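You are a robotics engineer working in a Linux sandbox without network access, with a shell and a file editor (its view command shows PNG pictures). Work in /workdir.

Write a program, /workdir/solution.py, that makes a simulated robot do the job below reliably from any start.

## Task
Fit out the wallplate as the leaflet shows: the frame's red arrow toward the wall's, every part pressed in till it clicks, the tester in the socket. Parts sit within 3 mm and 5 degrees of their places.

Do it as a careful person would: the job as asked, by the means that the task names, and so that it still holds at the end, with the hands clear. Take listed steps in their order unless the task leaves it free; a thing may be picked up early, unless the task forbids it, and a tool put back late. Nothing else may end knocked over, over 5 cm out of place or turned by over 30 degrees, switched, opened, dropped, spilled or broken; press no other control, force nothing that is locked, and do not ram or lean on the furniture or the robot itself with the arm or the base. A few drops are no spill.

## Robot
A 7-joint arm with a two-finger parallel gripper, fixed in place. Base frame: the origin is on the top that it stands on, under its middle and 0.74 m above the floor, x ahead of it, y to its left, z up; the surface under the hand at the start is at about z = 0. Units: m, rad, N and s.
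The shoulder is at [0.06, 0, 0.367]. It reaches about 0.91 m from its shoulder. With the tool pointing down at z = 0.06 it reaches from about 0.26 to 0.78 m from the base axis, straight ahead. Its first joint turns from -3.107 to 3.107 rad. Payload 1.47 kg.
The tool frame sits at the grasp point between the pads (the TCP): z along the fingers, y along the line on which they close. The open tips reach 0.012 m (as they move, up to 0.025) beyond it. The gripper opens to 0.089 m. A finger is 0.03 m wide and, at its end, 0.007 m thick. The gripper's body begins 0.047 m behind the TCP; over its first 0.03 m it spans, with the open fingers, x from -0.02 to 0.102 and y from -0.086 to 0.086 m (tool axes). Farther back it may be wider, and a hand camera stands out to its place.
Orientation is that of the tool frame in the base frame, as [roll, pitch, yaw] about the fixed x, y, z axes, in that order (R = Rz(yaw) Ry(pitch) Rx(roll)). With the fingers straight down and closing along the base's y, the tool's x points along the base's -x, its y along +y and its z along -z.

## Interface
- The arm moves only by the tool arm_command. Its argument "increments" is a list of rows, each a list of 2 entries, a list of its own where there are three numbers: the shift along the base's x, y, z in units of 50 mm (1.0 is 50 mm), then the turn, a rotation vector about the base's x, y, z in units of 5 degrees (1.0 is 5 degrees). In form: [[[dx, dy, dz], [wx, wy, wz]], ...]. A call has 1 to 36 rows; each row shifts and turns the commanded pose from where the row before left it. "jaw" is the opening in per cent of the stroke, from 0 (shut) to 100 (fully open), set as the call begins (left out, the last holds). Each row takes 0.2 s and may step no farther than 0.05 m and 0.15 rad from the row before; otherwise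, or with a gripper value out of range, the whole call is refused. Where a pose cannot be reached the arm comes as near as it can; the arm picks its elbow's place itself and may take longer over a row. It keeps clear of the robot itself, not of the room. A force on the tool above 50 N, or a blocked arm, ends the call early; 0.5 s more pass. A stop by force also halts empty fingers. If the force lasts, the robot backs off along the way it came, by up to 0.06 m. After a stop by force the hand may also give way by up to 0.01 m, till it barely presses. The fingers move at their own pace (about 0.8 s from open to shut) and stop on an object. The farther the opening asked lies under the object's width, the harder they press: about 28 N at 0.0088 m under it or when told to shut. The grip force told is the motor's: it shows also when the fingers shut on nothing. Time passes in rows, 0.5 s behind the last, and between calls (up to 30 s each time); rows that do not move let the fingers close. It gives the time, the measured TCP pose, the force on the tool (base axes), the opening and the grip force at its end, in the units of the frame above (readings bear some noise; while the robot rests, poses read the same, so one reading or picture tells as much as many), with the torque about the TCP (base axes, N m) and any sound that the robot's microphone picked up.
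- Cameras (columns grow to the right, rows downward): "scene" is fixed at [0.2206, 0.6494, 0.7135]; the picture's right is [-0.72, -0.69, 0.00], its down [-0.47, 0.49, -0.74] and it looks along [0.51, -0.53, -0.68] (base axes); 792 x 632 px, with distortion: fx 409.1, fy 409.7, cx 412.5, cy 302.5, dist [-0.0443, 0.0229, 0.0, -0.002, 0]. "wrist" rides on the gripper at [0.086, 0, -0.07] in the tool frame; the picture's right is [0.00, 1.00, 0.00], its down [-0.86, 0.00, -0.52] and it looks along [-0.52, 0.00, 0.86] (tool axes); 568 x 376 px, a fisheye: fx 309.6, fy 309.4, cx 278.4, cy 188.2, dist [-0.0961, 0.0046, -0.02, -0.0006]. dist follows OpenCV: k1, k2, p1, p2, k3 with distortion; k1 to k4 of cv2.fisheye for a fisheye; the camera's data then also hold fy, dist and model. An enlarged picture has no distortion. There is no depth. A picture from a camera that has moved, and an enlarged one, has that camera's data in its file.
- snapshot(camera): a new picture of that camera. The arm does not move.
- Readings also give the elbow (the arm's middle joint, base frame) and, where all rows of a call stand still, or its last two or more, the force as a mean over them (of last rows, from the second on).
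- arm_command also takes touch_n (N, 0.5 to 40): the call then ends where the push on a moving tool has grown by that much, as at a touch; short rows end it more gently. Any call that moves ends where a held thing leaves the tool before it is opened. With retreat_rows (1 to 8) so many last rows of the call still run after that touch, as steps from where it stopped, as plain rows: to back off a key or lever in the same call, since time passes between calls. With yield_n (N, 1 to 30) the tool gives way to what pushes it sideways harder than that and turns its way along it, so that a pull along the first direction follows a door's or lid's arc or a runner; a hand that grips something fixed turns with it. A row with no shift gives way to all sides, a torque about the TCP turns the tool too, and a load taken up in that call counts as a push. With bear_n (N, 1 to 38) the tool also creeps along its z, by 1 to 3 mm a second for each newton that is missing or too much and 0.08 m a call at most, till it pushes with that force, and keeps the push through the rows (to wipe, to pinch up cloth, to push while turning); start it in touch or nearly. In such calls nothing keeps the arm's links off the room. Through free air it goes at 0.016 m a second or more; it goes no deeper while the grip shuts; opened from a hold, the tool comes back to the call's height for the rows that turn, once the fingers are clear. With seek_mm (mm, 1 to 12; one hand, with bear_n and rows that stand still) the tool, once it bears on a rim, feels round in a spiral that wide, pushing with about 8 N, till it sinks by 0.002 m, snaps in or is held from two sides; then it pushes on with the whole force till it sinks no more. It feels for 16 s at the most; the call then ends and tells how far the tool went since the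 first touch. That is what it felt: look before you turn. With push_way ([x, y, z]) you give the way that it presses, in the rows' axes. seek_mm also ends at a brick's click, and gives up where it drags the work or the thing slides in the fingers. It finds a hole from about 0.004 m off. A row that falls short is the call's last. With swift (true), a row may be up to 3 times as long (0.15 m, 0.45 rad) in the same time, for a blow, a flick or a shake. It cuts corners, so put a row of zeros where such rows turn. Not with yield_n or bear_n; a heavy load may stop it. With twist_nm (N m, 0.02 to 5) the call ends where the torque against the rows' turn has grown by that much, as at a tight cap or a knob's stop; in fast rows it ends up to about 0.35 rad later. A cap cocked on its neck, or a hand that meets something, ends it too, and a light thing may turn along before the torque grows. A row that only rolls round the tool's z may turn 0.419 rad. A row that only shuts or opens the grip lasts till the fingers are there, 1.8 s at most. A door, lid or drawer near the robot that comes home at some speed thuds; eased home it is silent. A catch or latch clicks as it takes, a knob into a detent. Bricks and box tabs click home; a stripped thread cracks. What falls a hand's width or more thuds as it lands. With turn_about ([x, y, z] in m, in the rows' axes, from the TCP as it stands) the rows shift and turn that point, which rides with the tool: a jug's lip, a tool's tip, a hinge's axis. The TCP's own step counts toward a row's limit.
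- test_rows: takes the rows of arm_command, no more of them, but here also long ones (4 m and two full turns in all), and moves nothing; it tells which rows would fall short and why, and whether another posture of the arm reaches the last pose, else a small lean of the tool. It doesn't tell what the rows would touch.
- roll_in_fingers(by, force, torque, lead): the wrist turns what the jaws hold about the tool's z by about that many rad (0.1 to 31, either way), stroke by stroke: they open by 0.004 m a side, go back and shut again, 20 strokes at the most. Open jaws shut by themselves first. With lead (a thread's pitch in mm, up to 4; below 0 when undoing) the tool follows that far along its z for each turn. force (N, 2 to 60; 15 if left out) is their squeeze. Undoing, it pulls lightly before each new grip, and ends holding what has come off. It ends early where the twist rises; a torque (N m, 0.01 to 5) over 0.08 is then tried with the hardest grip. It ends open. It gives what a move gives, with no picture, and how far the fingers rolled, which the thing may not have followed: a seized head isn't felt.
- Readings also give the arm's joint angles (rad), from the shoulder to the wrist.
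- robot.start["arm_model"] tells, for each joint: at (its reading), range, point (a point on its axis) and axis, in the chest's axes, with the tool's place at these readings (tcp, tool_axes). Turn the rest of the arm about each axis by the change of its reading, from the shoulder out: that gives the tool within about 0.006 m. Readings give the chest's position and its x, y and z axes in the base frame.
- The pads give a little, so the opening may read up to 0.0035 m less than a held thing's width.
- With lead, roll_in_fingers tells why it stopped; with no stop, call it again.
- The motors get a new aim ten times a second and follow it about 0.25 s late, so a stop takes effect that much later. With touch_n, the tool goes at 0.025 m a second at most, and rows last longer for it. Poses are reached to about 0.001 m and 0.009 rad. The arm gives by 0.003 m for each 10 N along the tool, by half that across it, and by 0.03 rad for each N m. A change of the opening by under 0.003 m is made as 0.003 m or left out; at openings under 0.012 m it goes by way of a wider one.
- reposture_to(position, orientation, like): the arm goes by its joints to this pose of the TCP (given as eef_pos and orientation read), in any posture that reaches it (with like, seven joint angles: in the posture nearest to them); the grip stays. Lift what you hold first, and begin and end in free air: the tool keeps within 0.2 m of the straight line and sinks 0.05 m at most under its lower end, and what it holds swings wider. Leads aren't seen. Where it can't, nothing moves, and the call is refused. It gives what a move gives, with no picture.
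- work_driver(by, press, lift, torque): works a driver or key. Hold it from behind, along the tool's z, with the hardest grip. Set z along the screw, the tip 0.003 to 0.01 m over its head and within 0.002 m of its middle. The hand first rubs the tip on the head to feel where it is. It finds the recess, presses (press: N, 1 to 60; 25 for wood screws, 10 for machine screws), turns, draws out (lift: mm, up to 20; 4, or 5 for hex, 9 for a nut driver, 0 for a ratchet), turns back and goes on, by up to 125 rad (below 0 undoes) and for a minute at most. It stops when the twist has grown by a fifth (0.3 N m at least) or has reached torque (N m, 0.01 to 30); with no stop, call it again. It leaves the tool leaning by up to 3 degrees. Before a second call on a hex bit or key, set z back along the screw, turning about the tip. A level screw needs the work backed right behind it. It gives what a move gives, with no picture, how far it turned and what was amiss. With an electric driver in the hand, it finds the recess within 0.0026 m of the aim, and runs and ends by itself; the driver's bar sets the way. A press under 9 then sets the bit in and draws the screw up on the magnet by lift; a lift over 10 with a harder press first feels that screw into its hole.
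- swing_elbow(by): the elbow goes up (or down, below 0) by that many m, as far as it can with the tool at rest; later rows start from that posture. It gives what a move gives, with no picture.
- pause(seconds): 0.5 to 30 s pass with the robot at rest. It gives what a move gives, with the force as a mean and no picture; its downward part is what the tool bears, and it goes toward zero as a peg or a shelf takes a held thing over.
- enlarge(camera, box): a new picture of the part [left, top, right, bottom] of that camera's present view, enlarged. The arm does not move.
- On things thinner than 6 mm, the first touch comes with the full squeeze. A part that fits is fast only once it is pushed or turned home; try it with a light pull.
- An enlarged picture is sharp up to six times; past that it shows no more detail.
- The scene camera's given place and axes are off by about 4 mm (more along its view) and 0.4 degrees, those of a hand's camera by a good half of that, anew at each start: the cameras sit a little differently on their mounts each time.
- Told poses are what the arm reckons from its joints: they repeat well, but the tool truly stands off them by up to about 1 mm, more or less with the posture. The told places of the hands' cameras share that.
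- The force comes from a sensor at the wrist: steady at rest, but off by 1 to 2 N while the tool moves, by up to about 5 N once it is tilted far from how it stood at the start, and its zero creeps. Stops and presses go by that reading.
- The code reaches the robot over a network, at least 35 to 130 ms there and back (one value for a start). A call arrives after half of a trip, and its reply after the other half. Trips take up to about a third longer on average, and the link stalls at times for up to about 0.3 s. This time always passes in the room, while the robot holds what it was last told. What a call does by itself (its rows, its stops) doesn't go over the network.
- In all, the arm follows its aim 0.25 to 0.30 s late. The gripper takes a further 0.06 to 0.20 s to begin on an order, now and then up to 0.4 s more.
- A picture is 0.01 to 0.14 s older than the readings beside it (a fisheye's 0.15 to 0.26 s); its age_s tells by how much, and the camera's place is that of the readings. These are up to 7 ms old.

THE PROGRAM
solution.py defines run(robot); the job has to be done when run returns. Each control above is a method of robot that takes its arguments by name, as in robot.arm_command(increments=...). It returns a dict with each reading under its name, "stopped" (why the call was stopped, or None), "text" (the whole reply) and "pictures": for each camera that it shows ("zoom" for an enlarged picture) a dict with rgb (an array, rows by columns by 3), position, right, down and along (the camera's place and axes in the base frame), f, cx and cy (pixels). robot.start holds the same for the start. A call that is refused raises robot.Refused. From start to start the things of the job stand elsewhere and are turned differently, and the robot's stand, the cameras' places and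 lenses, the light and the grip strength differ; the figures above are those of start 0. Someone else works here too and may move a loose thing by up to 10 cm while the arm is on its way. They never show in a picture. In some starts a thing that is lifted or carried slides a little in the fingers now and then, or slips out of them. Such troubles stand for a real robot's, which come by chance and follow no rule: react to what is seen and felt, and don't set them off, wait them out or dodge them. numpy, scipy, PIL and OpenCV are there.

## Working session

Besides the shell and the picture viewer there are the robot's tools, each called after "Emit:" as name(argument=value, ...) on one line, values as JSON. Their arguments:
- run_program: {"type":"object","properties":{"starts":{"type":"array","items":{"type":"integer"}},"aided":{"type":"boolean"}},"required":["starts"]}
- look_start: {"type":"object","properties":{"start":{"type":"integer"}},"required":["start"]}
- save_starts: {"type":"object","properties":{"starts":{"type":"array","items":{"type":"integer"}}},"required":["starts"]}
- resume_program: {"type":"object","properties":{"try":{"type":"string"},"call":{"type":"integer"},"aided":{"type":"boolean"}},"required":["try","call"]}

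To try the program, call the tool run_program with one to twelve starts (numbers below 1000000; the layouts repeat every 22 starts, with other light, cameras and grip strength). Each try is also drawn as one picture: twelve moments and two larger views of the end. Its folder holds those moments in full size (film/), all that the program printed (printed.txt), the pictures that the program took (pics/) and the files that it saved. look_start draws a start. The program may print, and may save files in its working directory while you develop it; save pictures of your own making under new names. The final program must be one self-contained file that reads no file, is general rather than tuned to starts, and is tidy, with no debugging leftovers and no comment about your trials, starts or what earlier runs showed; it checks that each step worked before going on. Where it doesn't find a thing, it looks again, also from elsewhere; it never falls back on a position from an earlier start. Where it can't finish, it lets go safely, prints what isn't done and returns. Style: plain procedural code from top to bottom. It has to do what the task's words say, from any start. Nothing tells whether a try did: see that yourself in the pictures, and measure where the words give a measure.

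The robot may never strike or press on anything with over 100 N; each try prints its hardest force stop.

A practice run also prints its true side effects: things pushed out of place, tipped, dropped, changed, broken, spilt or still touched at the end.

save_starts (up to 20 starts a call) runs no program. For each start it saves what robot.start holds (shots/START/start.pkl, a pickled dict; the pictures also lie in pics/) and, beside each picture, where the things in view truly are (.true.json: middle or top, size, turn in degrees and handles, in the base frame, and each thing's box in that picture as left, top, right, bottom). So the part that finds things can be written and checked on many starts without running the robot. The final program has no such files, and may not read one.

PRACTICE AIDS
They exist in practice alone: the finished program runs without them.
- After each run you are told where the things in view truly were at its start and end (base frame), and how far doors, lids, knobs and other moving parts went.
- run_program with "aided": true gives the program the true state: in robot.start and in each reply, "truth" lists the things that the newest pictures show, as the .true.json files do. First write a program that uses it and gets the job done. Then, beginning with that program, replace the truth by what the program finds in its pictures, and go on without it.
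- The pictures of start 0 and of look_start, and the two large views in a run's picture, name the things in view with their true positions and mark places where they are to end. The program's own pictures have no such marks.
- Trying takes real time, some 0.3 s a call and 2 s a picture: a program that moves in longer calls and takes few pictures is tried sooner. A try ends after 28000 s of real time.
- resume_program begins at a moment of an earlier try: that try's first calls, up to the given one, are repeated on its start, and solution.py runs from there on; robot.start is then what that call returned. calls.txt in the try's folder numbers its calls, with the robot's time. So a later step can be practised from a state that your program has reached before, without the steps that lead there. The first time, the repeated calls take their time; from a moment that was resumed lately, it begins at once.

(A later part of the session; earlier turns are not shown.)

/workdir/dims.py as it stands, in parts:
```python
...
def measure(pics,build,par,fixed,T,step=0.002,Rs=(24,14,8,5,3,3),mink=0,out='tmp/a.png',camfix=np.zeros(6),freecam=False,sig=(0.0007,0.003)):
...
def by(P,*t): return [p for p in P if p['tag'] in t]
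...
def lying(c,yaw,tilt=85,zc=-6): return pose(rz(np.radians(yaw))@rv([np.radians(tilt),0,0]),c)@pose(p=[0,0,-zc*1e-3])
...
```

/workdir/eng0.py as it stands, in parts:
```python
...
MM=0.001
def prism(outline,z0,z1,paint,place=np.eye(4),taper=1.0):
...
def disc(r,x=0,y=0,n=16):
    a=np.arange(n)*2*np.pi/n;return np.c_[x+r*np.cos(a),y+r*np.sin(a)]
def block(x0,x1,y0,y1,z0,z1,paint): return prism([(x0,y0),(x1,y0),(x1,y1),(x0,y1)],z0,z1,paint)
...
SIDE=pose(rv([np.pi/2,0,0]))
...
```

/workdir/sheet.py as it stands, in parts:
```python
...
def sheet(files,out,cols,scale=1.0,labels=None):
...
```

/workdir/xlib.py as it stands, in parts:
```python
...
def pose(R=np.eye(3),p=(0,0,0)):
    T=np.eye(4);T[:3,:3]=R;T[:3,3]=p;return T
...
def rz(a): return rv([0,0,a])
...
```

View /workdir/tmp/e.png

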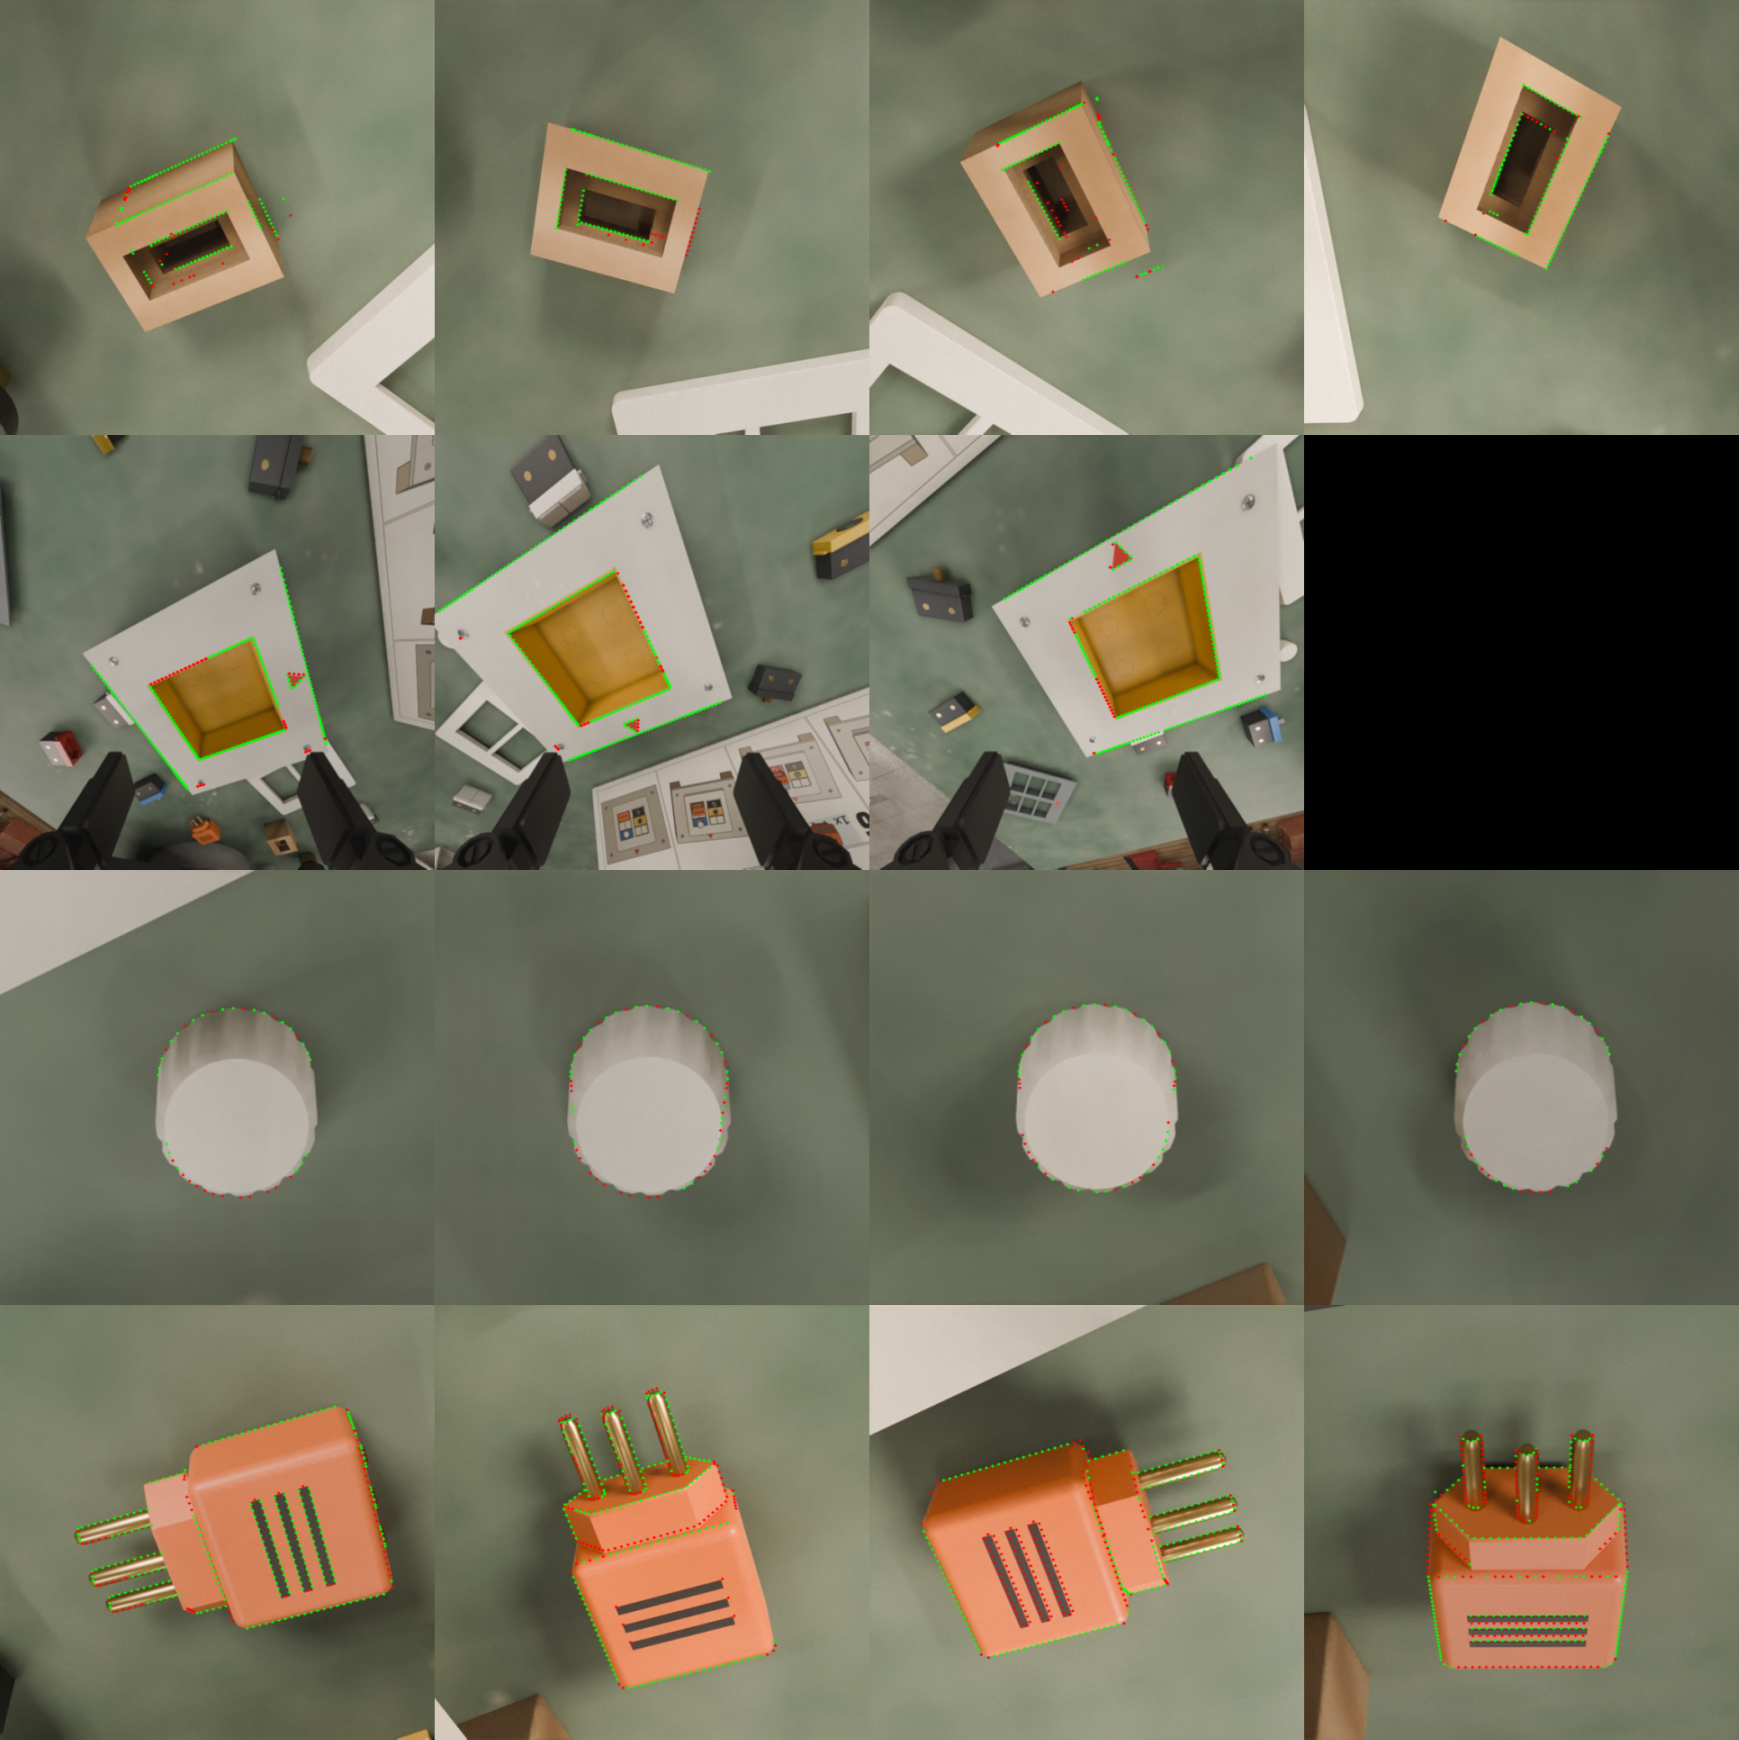

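```bash
cd /workdir && cat > dims3.py <<'E'
import eng0,dims
from dims2 import *
import itertools
from scipy.spatial import ConvexHull
_topo={}
def hull(points,paint,key):
    v=np.asarray(points,float)*MM
    if key not in _topo:
        h=ConvexHull(v);eq=h.equations
        _,first=np.unique(eq.round(4)*[1,1,1,0]+0.0,axis=0,return_index=True)
        E=[np.delete(h.simplices[i],k) for i in range(len(eq)) for k,j in enumerate(h.neighbors[i]) if j>i and eq[i,:3]@eq[j,:3]<0.9999]
        _topo[key]=(eq[first,:3],np.array(E))
    N,E=_topo[key]
    return dict(v=v,n=N,d=(v@N.T).max(0),edges=v[E],paint=paint)
def soft(a,b,z0,z1,c,paint):
    pts=[np.array(s)*(np.array([a,b,(z1-z0)/2])-c*(1-np.eye(3)[k]))+[0,0,(z0+z1)/2] for s in itertools.product((1,-1),repeat=3) for k in range(3)]
    return hull(pts,paint,'soft')
def module(bx,by,bz,hx,hy,hz,tx,ty,tz,sx,sz,sr,c,ch,sh=0.3,pr=0,pz=0,kx=0,ky=0,kz=0):
    M=[soft(bx,by,-bz,1,c,'dark'),soft(hx,hy,0,hz,ch,'head'),block(-tx,tx,-ty,ty,0,tz,'head')]
    M+=[prism(disc(sr,s*sx,-sz,12),-by-sh,by+sh,'brass',SIDE) for s in (1,-1)]
    if pr: M.append(prism(disc(pr),hz,pz,'brass'))
    if kx: M.append(block(-kx,kx,-ky,ky,hz-1,kz,'head'))
    return M
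def tester(bx,by,z0,z1,nx,ny,nf,px,py,pm,pr,pl,sx,s0,sp,sw,lx,lr,c):
    M=[soft(bx,by,z0,z1,c,'orange'),prism([(nx,0),(nf,ny),(-nf,ny),(-nx,0),(-nf,-ny),(nf,-ny)],0,z0+1,'orange')]
    M+=[prism(disc(pr,x,y,12),-pl,0,'brass') for x,y in ((-px,py),(0,pm),(px,py))]
    M+=[block(-sx,sx,-by-0.1,by+0.1,s0+k*sp-sw,s0+k*sp+sw,'dark') for k in (-1,0,1)]
    M+=[prism(disc(lr,x*lx,0,12),z1,z1+0.8,'red') for x in (-1,0,1)]
    return M
def knob(r0,r1,h1,r2,h): return [prism(disc(r0,n=24),0,h1,'white',taper=r1/r0),prism(disc(r2,n=24),h1,h,'white')]
if __name__=='__main__':
    cf=np.array([-0.53,-0.33,-0.19,3.43,-1.51,-0.88])*1e-3
    measure(by(A,'wall'),wall2,dict(a=100,b=82.5,o=49.6,ay0=66,ay1=80,ax=8,dy=0),['dy'],pose(rz(np.radians(-135)),[0.4246,0.1133,0.057]),step=0.004,camfix=cf,out='tmp/b.png',Rs=(14,10,6,4,3,2),mink=2,sig=(0.0002,0.001))
    mp=dict(bx=20.5,by=10.2,bz=22,hx=21,hy=11.8,hz=8.6,tx=23.4,ty=6.85,tz=1.5,sx=11,sz=13,sr=2.5,c=0.5,ch=0.5)
    measure(by(A,'red'),module,dict(mp,c=0.01,ch=0.01),['sx','c','ch'],lying([0.271,0.284,0.011],24),step=0.0015,camfix=cf,Rs=(24,14,8,4,3))
    measure(by(A,'white'),module,dict(mp,kx=20,ky=11,kz=9.6),['sx','by','hy'],lying([0.36,0.22,0.011],47),step=0.0015,camfix=cf,mink=1,Rs=(24,14,8,4,3))
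    measure(by(A,'yellow'),module,dict(mp,pr=7.5,pz=10),['sx','by','hy'],lying([0.596,0.266,0.011],-132),step=0.0015,camfix=cf,mink=1,Rs=(24,14,8,4,3))
    measure(by(A,'knob'),knob,dict(r0=10,r1=9.7,h1=13.5,r2=9,h=15),['h'],pose(p=[0.278,0.072,0]),step=0.0015,camfix=cf,mink=0,out='tmp/c.png',Rs=(14,8,4,3))
    P,T,cg=measure(by(B,'blue','bluelow')[:4]+by(B,'bluelow')[1:],module,dict(mp,pr=3,pz=19),['sx','by','hy'],lying([0.357,0.233,0.012],-128,zc=-1.5),step=0.0015,freecam=True,mink=1,Rs=(24,14,8,4,3))
    measure(by(B,'tester','testerlow')[1:],tester,dict(bx=19,by=11,z0=9,z1=45,nx=17.5,ny=8.5,nf=10,px=9.5,py=0,pm=3,pr=2,pl=19,sx=12,s0=27,sp=5,sw=1,lx=10,lr=2.5,c=1.7),['bx'],lying([0.421,0.302,0.011],127,90,13.5),step=0.0015,camfix=cg,out='tmp/d.png',Rs=(14,8,4,3))
    measure(by(B,'stand'),stand,dict(a=28,b=20,h=32,x1=19,y1=10,d=9,x2=13,y2=6),[],pose(rz(np.radians(-135)),[0.268,-0.007,0.032]),step=0.0015,camfix=cg,out='tmp/a.png',Rs=(30,30,20,14,8,5,3,3),sig=(0.0003,0.001))
    sheet(['tmp/a.png','tmp/b.png','tmp/d.png'],'tmp/e.png',1,0.8)
E
time OMP_NUM_THREADS=1 python3 dims3.py | grep -v "per view"
```

```text
  view med 0.11  view med 0.12  view med 0.11
 {'a': 99.4, 'b': 84.54, 'o': 49.68, 'ay0': 67.69, 'ay1': 81.59, 'ax': 7.61, 'dy': 0.0}
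 pose [0.4238 0.1133 0.0535] [ 9.0000e-02 -7.0000e-02 -1.3507e+02] cam [0. 0. 0. 0. 0. 0.]
  view med 0.07  view med 0.06  view med 0.05  view med 0.05
 {'bx': 20.52, 'by': 10.2, 'bz': 21.96, 'hx': 21.04, 'hy': 11.85, 'hz': 8.61, 'tx': 23.37, 'ty': 6.85, 'tz': 1.56, 'sx': 11.0, 'sz': 12.93, 'sr': 2.53, 'c': 0.01, 'ch': 0.01}
 pose [0.2741 0.2778 0.0116] [85.58 -0.17 23.95] cam [-0. -0. -0.  0. -0. -0.]
  view med 0.15  view med 0.09  view med 0.09  view med 0.12
 {'bx': 20.44, 'by': 10.2, 'bz': 21.98, 'hx': 20.99, 'hy': 11.8, 'hz': 8.69, 'tx': 23.44, 'ty': 6.97, 'tz': 1.43, 'sx': 11.0, 'sz': 12.98, 'sr': 2.53, 'c': 0.67, 'ch': 0.61, 'kx': 19.72, 'ky': 9.32, 'kz': 9.35}
 pose [0.3656 0.2159 0.0115] [85.36 -0.2  47.33] cam [ 0. -0. -0.  0.  0.  0.]
  view med 0.12  view med 0.12  view med 0.10  view med 0.10
 {'bx': 20.46, 'by': 10.2, 'bz': 21.99, 'hx': 20.98, 'hy': 11.8, 'hz': 8.45, 'tx': 23.46, 'ty': 6.95, 'tz': 1.43, 'sx': 11.0, 'sz': 13.01, 'sr': 2.57, 'c': 0.64, 'ch': 0.46, 'pr': 7.96, 'pz': 9.9}
 pose [0.5919 0.2702 0.012 ] [ 8.5530e+01  1.0000e-01 -1.3143e+02] cam [ 0. -0. -0.  0. -0. -0.]
  view med 0.68  view med 0.93  view med 0.69  view med 0.57
 {'r0': 10.09, 'r1': 9.75, 'h1': 12.89, 'r2': 8.76, 'h': 15.0}
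 pose [ 0.2777  0.0716 -0.001 ] [ 0.14 -0.01  2.48] cam [-0. -0. -0.  0. -0.  0.]
  view med 0.11  view med 0.17  view med 0.11  view med 0.15  view med 0.18
 {'bx': 20.49, 'by': 10.2, 'bz': 21.97, 'hx': 21.0, 'hy': 11.8, 'hz': 8.5, 'tx': 23.5, 'ty': 6.89, 'tz': 1.54, 'sx': 11.0, 'sz': 13.02, 'sr': 2.55, 'c': 0.68, 'ch': 0.51, 'pr': 2.96, 'pz': 18.58}
 pose [0.3563 0.2346 0.0128] [  85.52    0.18 -128.06] cam [-0.48 -1.16 -2.9   1.8  -0.48  0.48]
  view med 0.12  view med 0.67  view med 0.10  view med 1.20  view med 0.24
 {'bx': 19.0, 'by': 10.93, 'z0': 8.98, 'z1': 45.09, 'nx': 17.64, 'ny': 8.05, 'nf': 10.51, 'px': 9.61, 'py': -0.3, 'pm': 2.78, 'pr': 1.85, 'pl': 18.99, 'sx': 12.12, 's0': 26.89, 'sp': 5.06, 'sw': 1.04, 'lx': 10.08, 'lr': 2.62, 'c': 1.6}
 pose [0.4102 0.2946 0.0111] [ 89.98  -0.13 127.03] cam [ 0. -0. -0.  0.  0.  0.]
  view med 0.12  view med 0.19  view med 0.13  view med 0.09  view med 0.12
 {'a': 25.93, 'b': 20.06, 'h': 31.17, 'x1': 19.26, 'y1': 9.33, 'd': 10.26, 'x2': 15.57, 'y2': 7.0}
 pose [ 0.2715 -0.0121  0.033 ] [   0.22    0.26 -134.94] cam [ 0. -0. -0.  0.  0.  0.]
real	1m4.758s
user	1m4.354s
sys	0m0.337s
```

View /workdir/tmp/e.png

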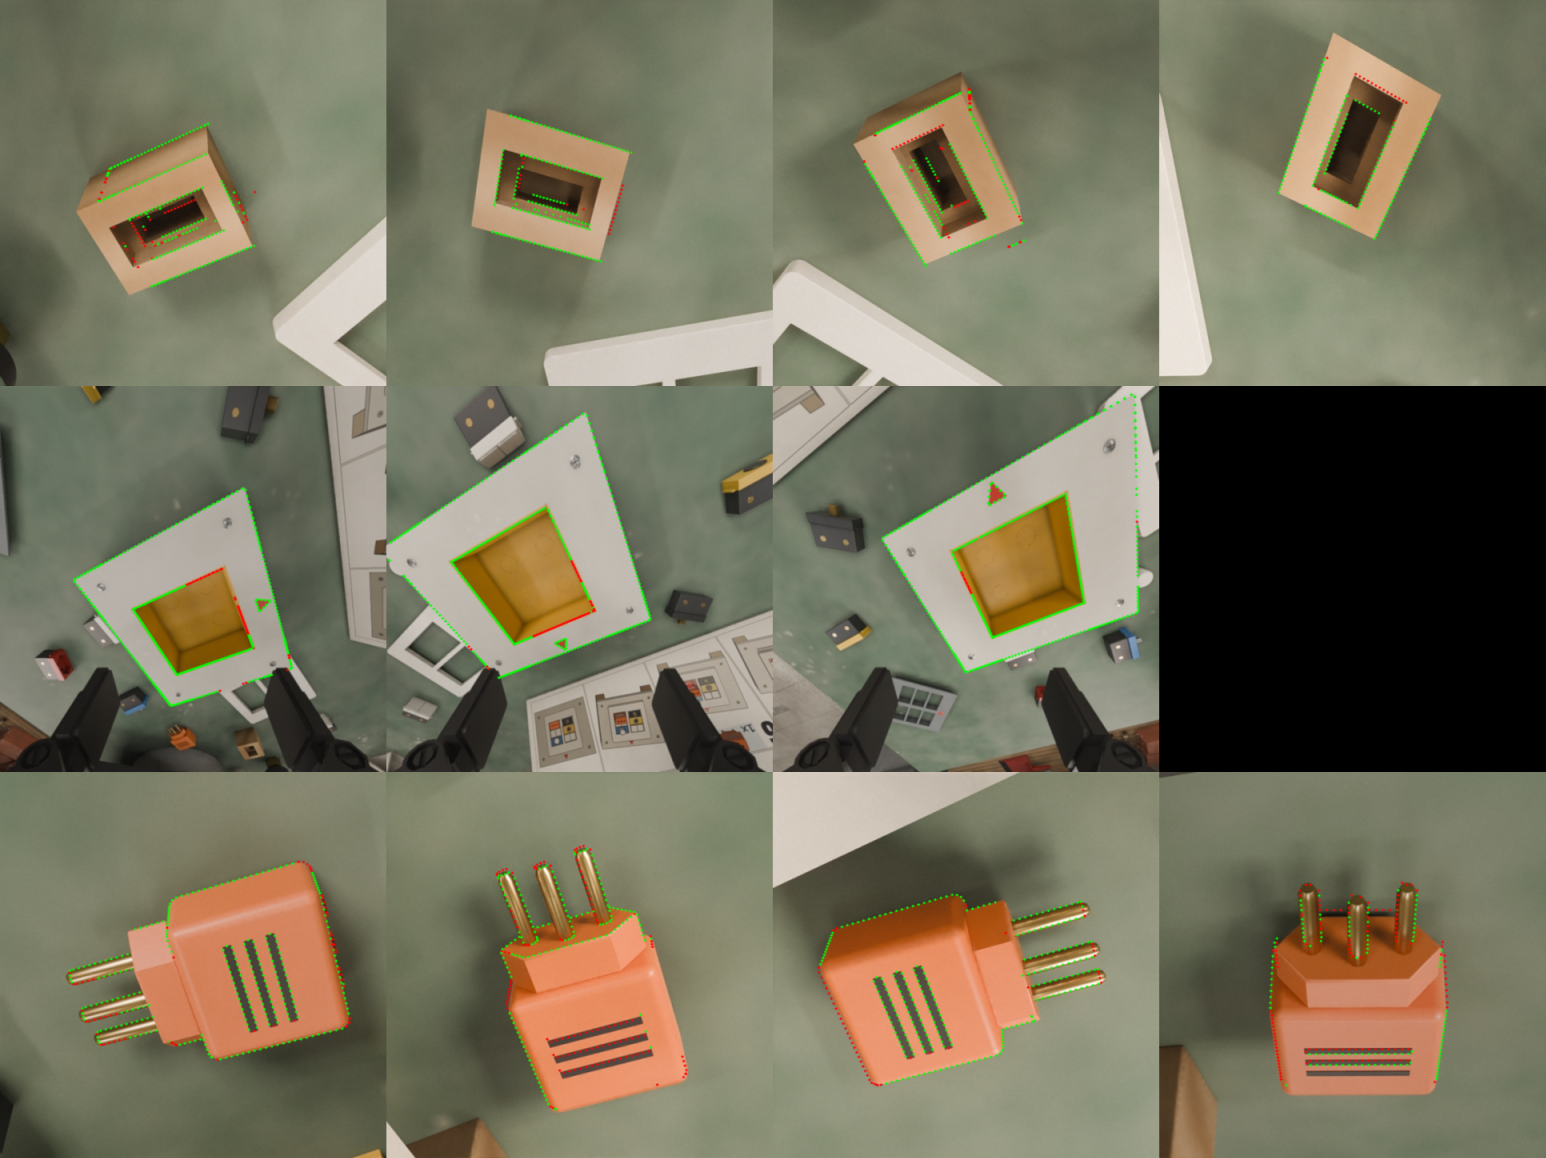

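```bash
cd /workdir && ls -la && cat xlib.py
```

```text
total 88
drwxr-xr-x  7 agent agent 4096 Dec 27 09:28 .
drwxr-xr-x 22 root  root  4096 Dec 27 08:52 ..
-rw-r--r--  1 agent agent 4526 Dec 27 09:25 dims.py
-rw-r--r--  1 agent agent 2785 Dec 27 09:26 dims2.py
-rw-r--r--  1 agent agent 3475 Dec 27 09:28 dims3.py
-rw-r--r--  1 agent agent 3564 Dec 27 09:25 eng0.py
drwxr-xr-x  2 agent agent 4096 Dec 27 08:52 pics
-rw-r--r--  1 agent agent 1161 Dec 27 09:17 rect.py
drwxr-xr-x 19 agent agent 4096 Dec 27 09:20 runs
-rw-r--r--  1 agent agent  614 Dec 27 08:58 sheet.py
drwxr-xr-x 27 agent agent 4096 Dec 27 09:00 shots
-rw-r--r--  1 agent agent 6494 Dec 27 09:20 solution.py
drwxr-xr-x  3 agent agent 4096 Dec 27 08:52 start0
drwxr-xr-x  2 agent agent 4096 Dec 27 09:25 tmp
-rw-r--r--  1 agent agent  536 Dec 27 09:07 x1.py
-rw-r--r--  1 agent agent 2207 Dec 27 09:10 x2.py
-rw-r--r--  1 agent agent 1877 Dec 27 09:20 x3.py
-rw-r--r--  1 agent agent 4617 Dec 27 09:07 xlib.py
import numpy as np, cv2, pickle
from scipy.spatial.transform import Rotation as Rot

def unit(v):
    v=np.asarray(v,float); return v/np.linalg.norm(v)
def pose(R=np.eye(3),p=(0,0,0)):
    T=np.eye(4);T[:3,:3]=R;T[:3,3]=p;return T
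def rv(v): return Rot.from_rotvec(v).as_matrix()
def rz(a): return rv([0,0,a])
ARM={}
def set_arm(start):
    m=start['arm_model']; c=np.array(start['chest position'])
    ARM.update(at=np.array(m['at']),lim=np.array(m['range']),pt=np.array(m['point'])+c,ax=np.array([unit(a) for a in m['axis']]),
               T=pose(Rot.from_matrix(np.array(m['tool_axes']).T).as_matrix(),np.array(m['tcp'])+c))
def fk(q):
    q=np.atleast_2d(q);n=len(q)
    R=np.tile(np.eye(3),(n,1,1));p=np.zeros((n,3));pts=[];axs=[]
    for j in range(7):
        a=ARM['ax'][j];c=ARM['pt'][j]
        pts.append(R@c+p);axs.append(R@a)
        K=np.cross(np.eye(3),a);d=(q[:,j]-ARM['at'][j])[:,None,None]
        Rj=np.eye(3)+np.sin(d)*K+(1-np.cos(d))*(K@K)
        p=p+np.einsum('nij,nj->ni',R,c-Rj@c);R=R@Rj
    T=np.tile(np.eye(4),(n,1,1));T[:,:3,:3]=R@ARM['T'][:3,:3];T[:,:3,3]=R@ARM['T'][:3,3]+p
    return T,np.stack(pts,1),np.stack(axs,1)
def ik(T,q,iters=60):
    q=np.array(np.atleast_2d(q),float);T=np.broadcast_to(T,(len(q),4,4))
    for i in range(iters):
        F,pts,axs=fk(q)
        e=np.concatenate([T[:,:3,3]-F[:,:3,3],0.3*Rot.from_matrix(T[:,:3,:3]@F[:,:3,:3].transpose(0,2,1)).as_rotvec()],1)
        J=np.concatenate([np.cross(axs,F[:,None,:3,3]-pts),0.3*axs],2).transpose(0,2,1)
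        dq=np.einsum('nji,nj->ni',J,np.linalg.solve(J@J.transpose(0,2,1)+2e-4*np.eye(6),e[...,None])[...,0])
        dq*=np.minimum(1,0.4/(np.abs(dq).max(1,keepdims=True)+1e-9))
        q=np.clip(q+dq,ARM['lim'][:,0]+0.05,ARM['lim'][:,1]-0.05)
    return q,np.linalg.norm(e,axis=1)
def tool(r): return pose(Rot.from_euler('xyz',r['orientation']).as_matrix(),r['eef_pos'])
def solve(T):
    az=np.arctan2(T[1,3],T[0,3]-0.06)
    seeds=np.array([[az,0.2,0,1.6,j5,j6,j7] for j7 in (-2.4,-0.8,0.8,2.4) for j5,j6 in ((0,1.2),(0,0.3),(1,1),(-1,1))])
    q,e=ik(T,seeds)
    cost=e*1000+np.abs(q[:,2])+0.3*np.abs(q[:,4])+0.2*np.abs(q[:,6])
    k=np.argmin(cost);return q[k],e[k]
def down(yaw,lean=0,lean_az=0):
    """tool x axis toward yaw, fingers leaned by lean toward azimuth lean_az"""
    R=rz(yaw)@np.diag([1.,-1,-1])
    return rv(lean*np.array([np.sin(lean_az),-np.cos(lean_az),0]))@R
CAM=pose(np.array([[0,1,0],[-0.856,0,-0.517],[-0.517,0,0.856]]).T,[0.086,0,-0.07])
CAM[:3,:3]=Rot.from_matrix(CAM[:3,:3]).as_matrix()
def campose(p): return pose(Rot.from_matrix(np.array([p['right'],p['down'],p['along']]).T).as_matrix(),p['position'])
def project(p,X,C=None):
    C=campose(p) if C is None else C
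    Y=(np.asarray(X)-C[:3,3])@C[:3,:3];x=Y[...,:2]/Y[...,2:]
    d=p.get('dist')
    if p.get('model')=='fisheye':
        r=np.linalg.norm(Y[...,:2],axis=-1,keepdims=True)+1e-12;t=np.arctan2(r,Y[...,2:])
        x=Y[...,:2]/r*t*(1+d[0]*t**2+d[1]*t**4+d[2]*t**6+d[3]*t**8)
    elif d is not None:
        r2=(x**2).sum(-1,keepdims=True);a,b=x[...,:1],x[...,1:]
        x=x*(1+d[0]*r2+d[1]*r2**2+d[4]*r2**3)+np.concatenate([2*d[2]*a*b+d[3]*(r2+2*a*a),d[2]*(r2+2*b*b)+2*d[3]*a*b],-1)
    return x*[p['f'],p.get('fy',p['f'])]+[p['cx'],p['cy']]
class S: pass
def line(robot,T,jaw=None,step=0.04,**kw):
    T0=tool(S.r);d=T[:3,3]-T0[:3,3];w=Rot.from_matrix(T[:3,:3]@T0[:3,:3].T).as_rotvec()
    n=int(max(1,np.ceil(np.linalg.norm(d)/step),np.ceil(np.linalg.norm(w)/0.12)))
    if jaw is not None: kw['jaw']=jaw
    S.r=robot.arm_command(increments=[[(d/n/0.05).tolist(),(w/n/np.radians(5)).tolist()]]*n,**kw)
    return S.r
def jump(robot,T):
    q,e=solve(T)
    if e>0.002: print('no ik',e);return False
    try: S.r=robot.reposture_to(position=T[:3,3].tolist(),orientation=Rot.from_matrix(T[:3,:3]).as_euler('xyz').tolist(),like=q.tolist())
    except robot.Refused as x: print('refused',x);return False
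    return True
def zoom(robot,cam,X,half,tag=None):
    p=dict(robot.start['pictures'][cam])
    C=tool(S.r)@CAM if cam=='wrist' else campose(p)
    u=project(p,X,C);s=half*p['f']/np.linalg.norm(X-C[:3,3]);h,w=p['rgb'].shape[:2]
    box=[int(max(0,u[0]-s)),int(max(0,u[1]-s)),int(min(w,u[0]+s)),int(min(h,u[1]+s))]
    z=robot.enlarge(camera=cam,box=box)['pictures']['zoom'];z['tool']=tool(S.r);z['tag']=tag;z['box']=box;z['width']=S.r['grip_width'];z['cam']=cam;z['q']=S.r['joint angles']
    S.pics.append(z);return z
def begin(robot):
    set_arm(robot.start);S.r=robot.start;S.pics=[]
def brief(r): return {k:v for k,v in r.items() if k not in('text','pictures','truth','chest position','chest axes')}
```

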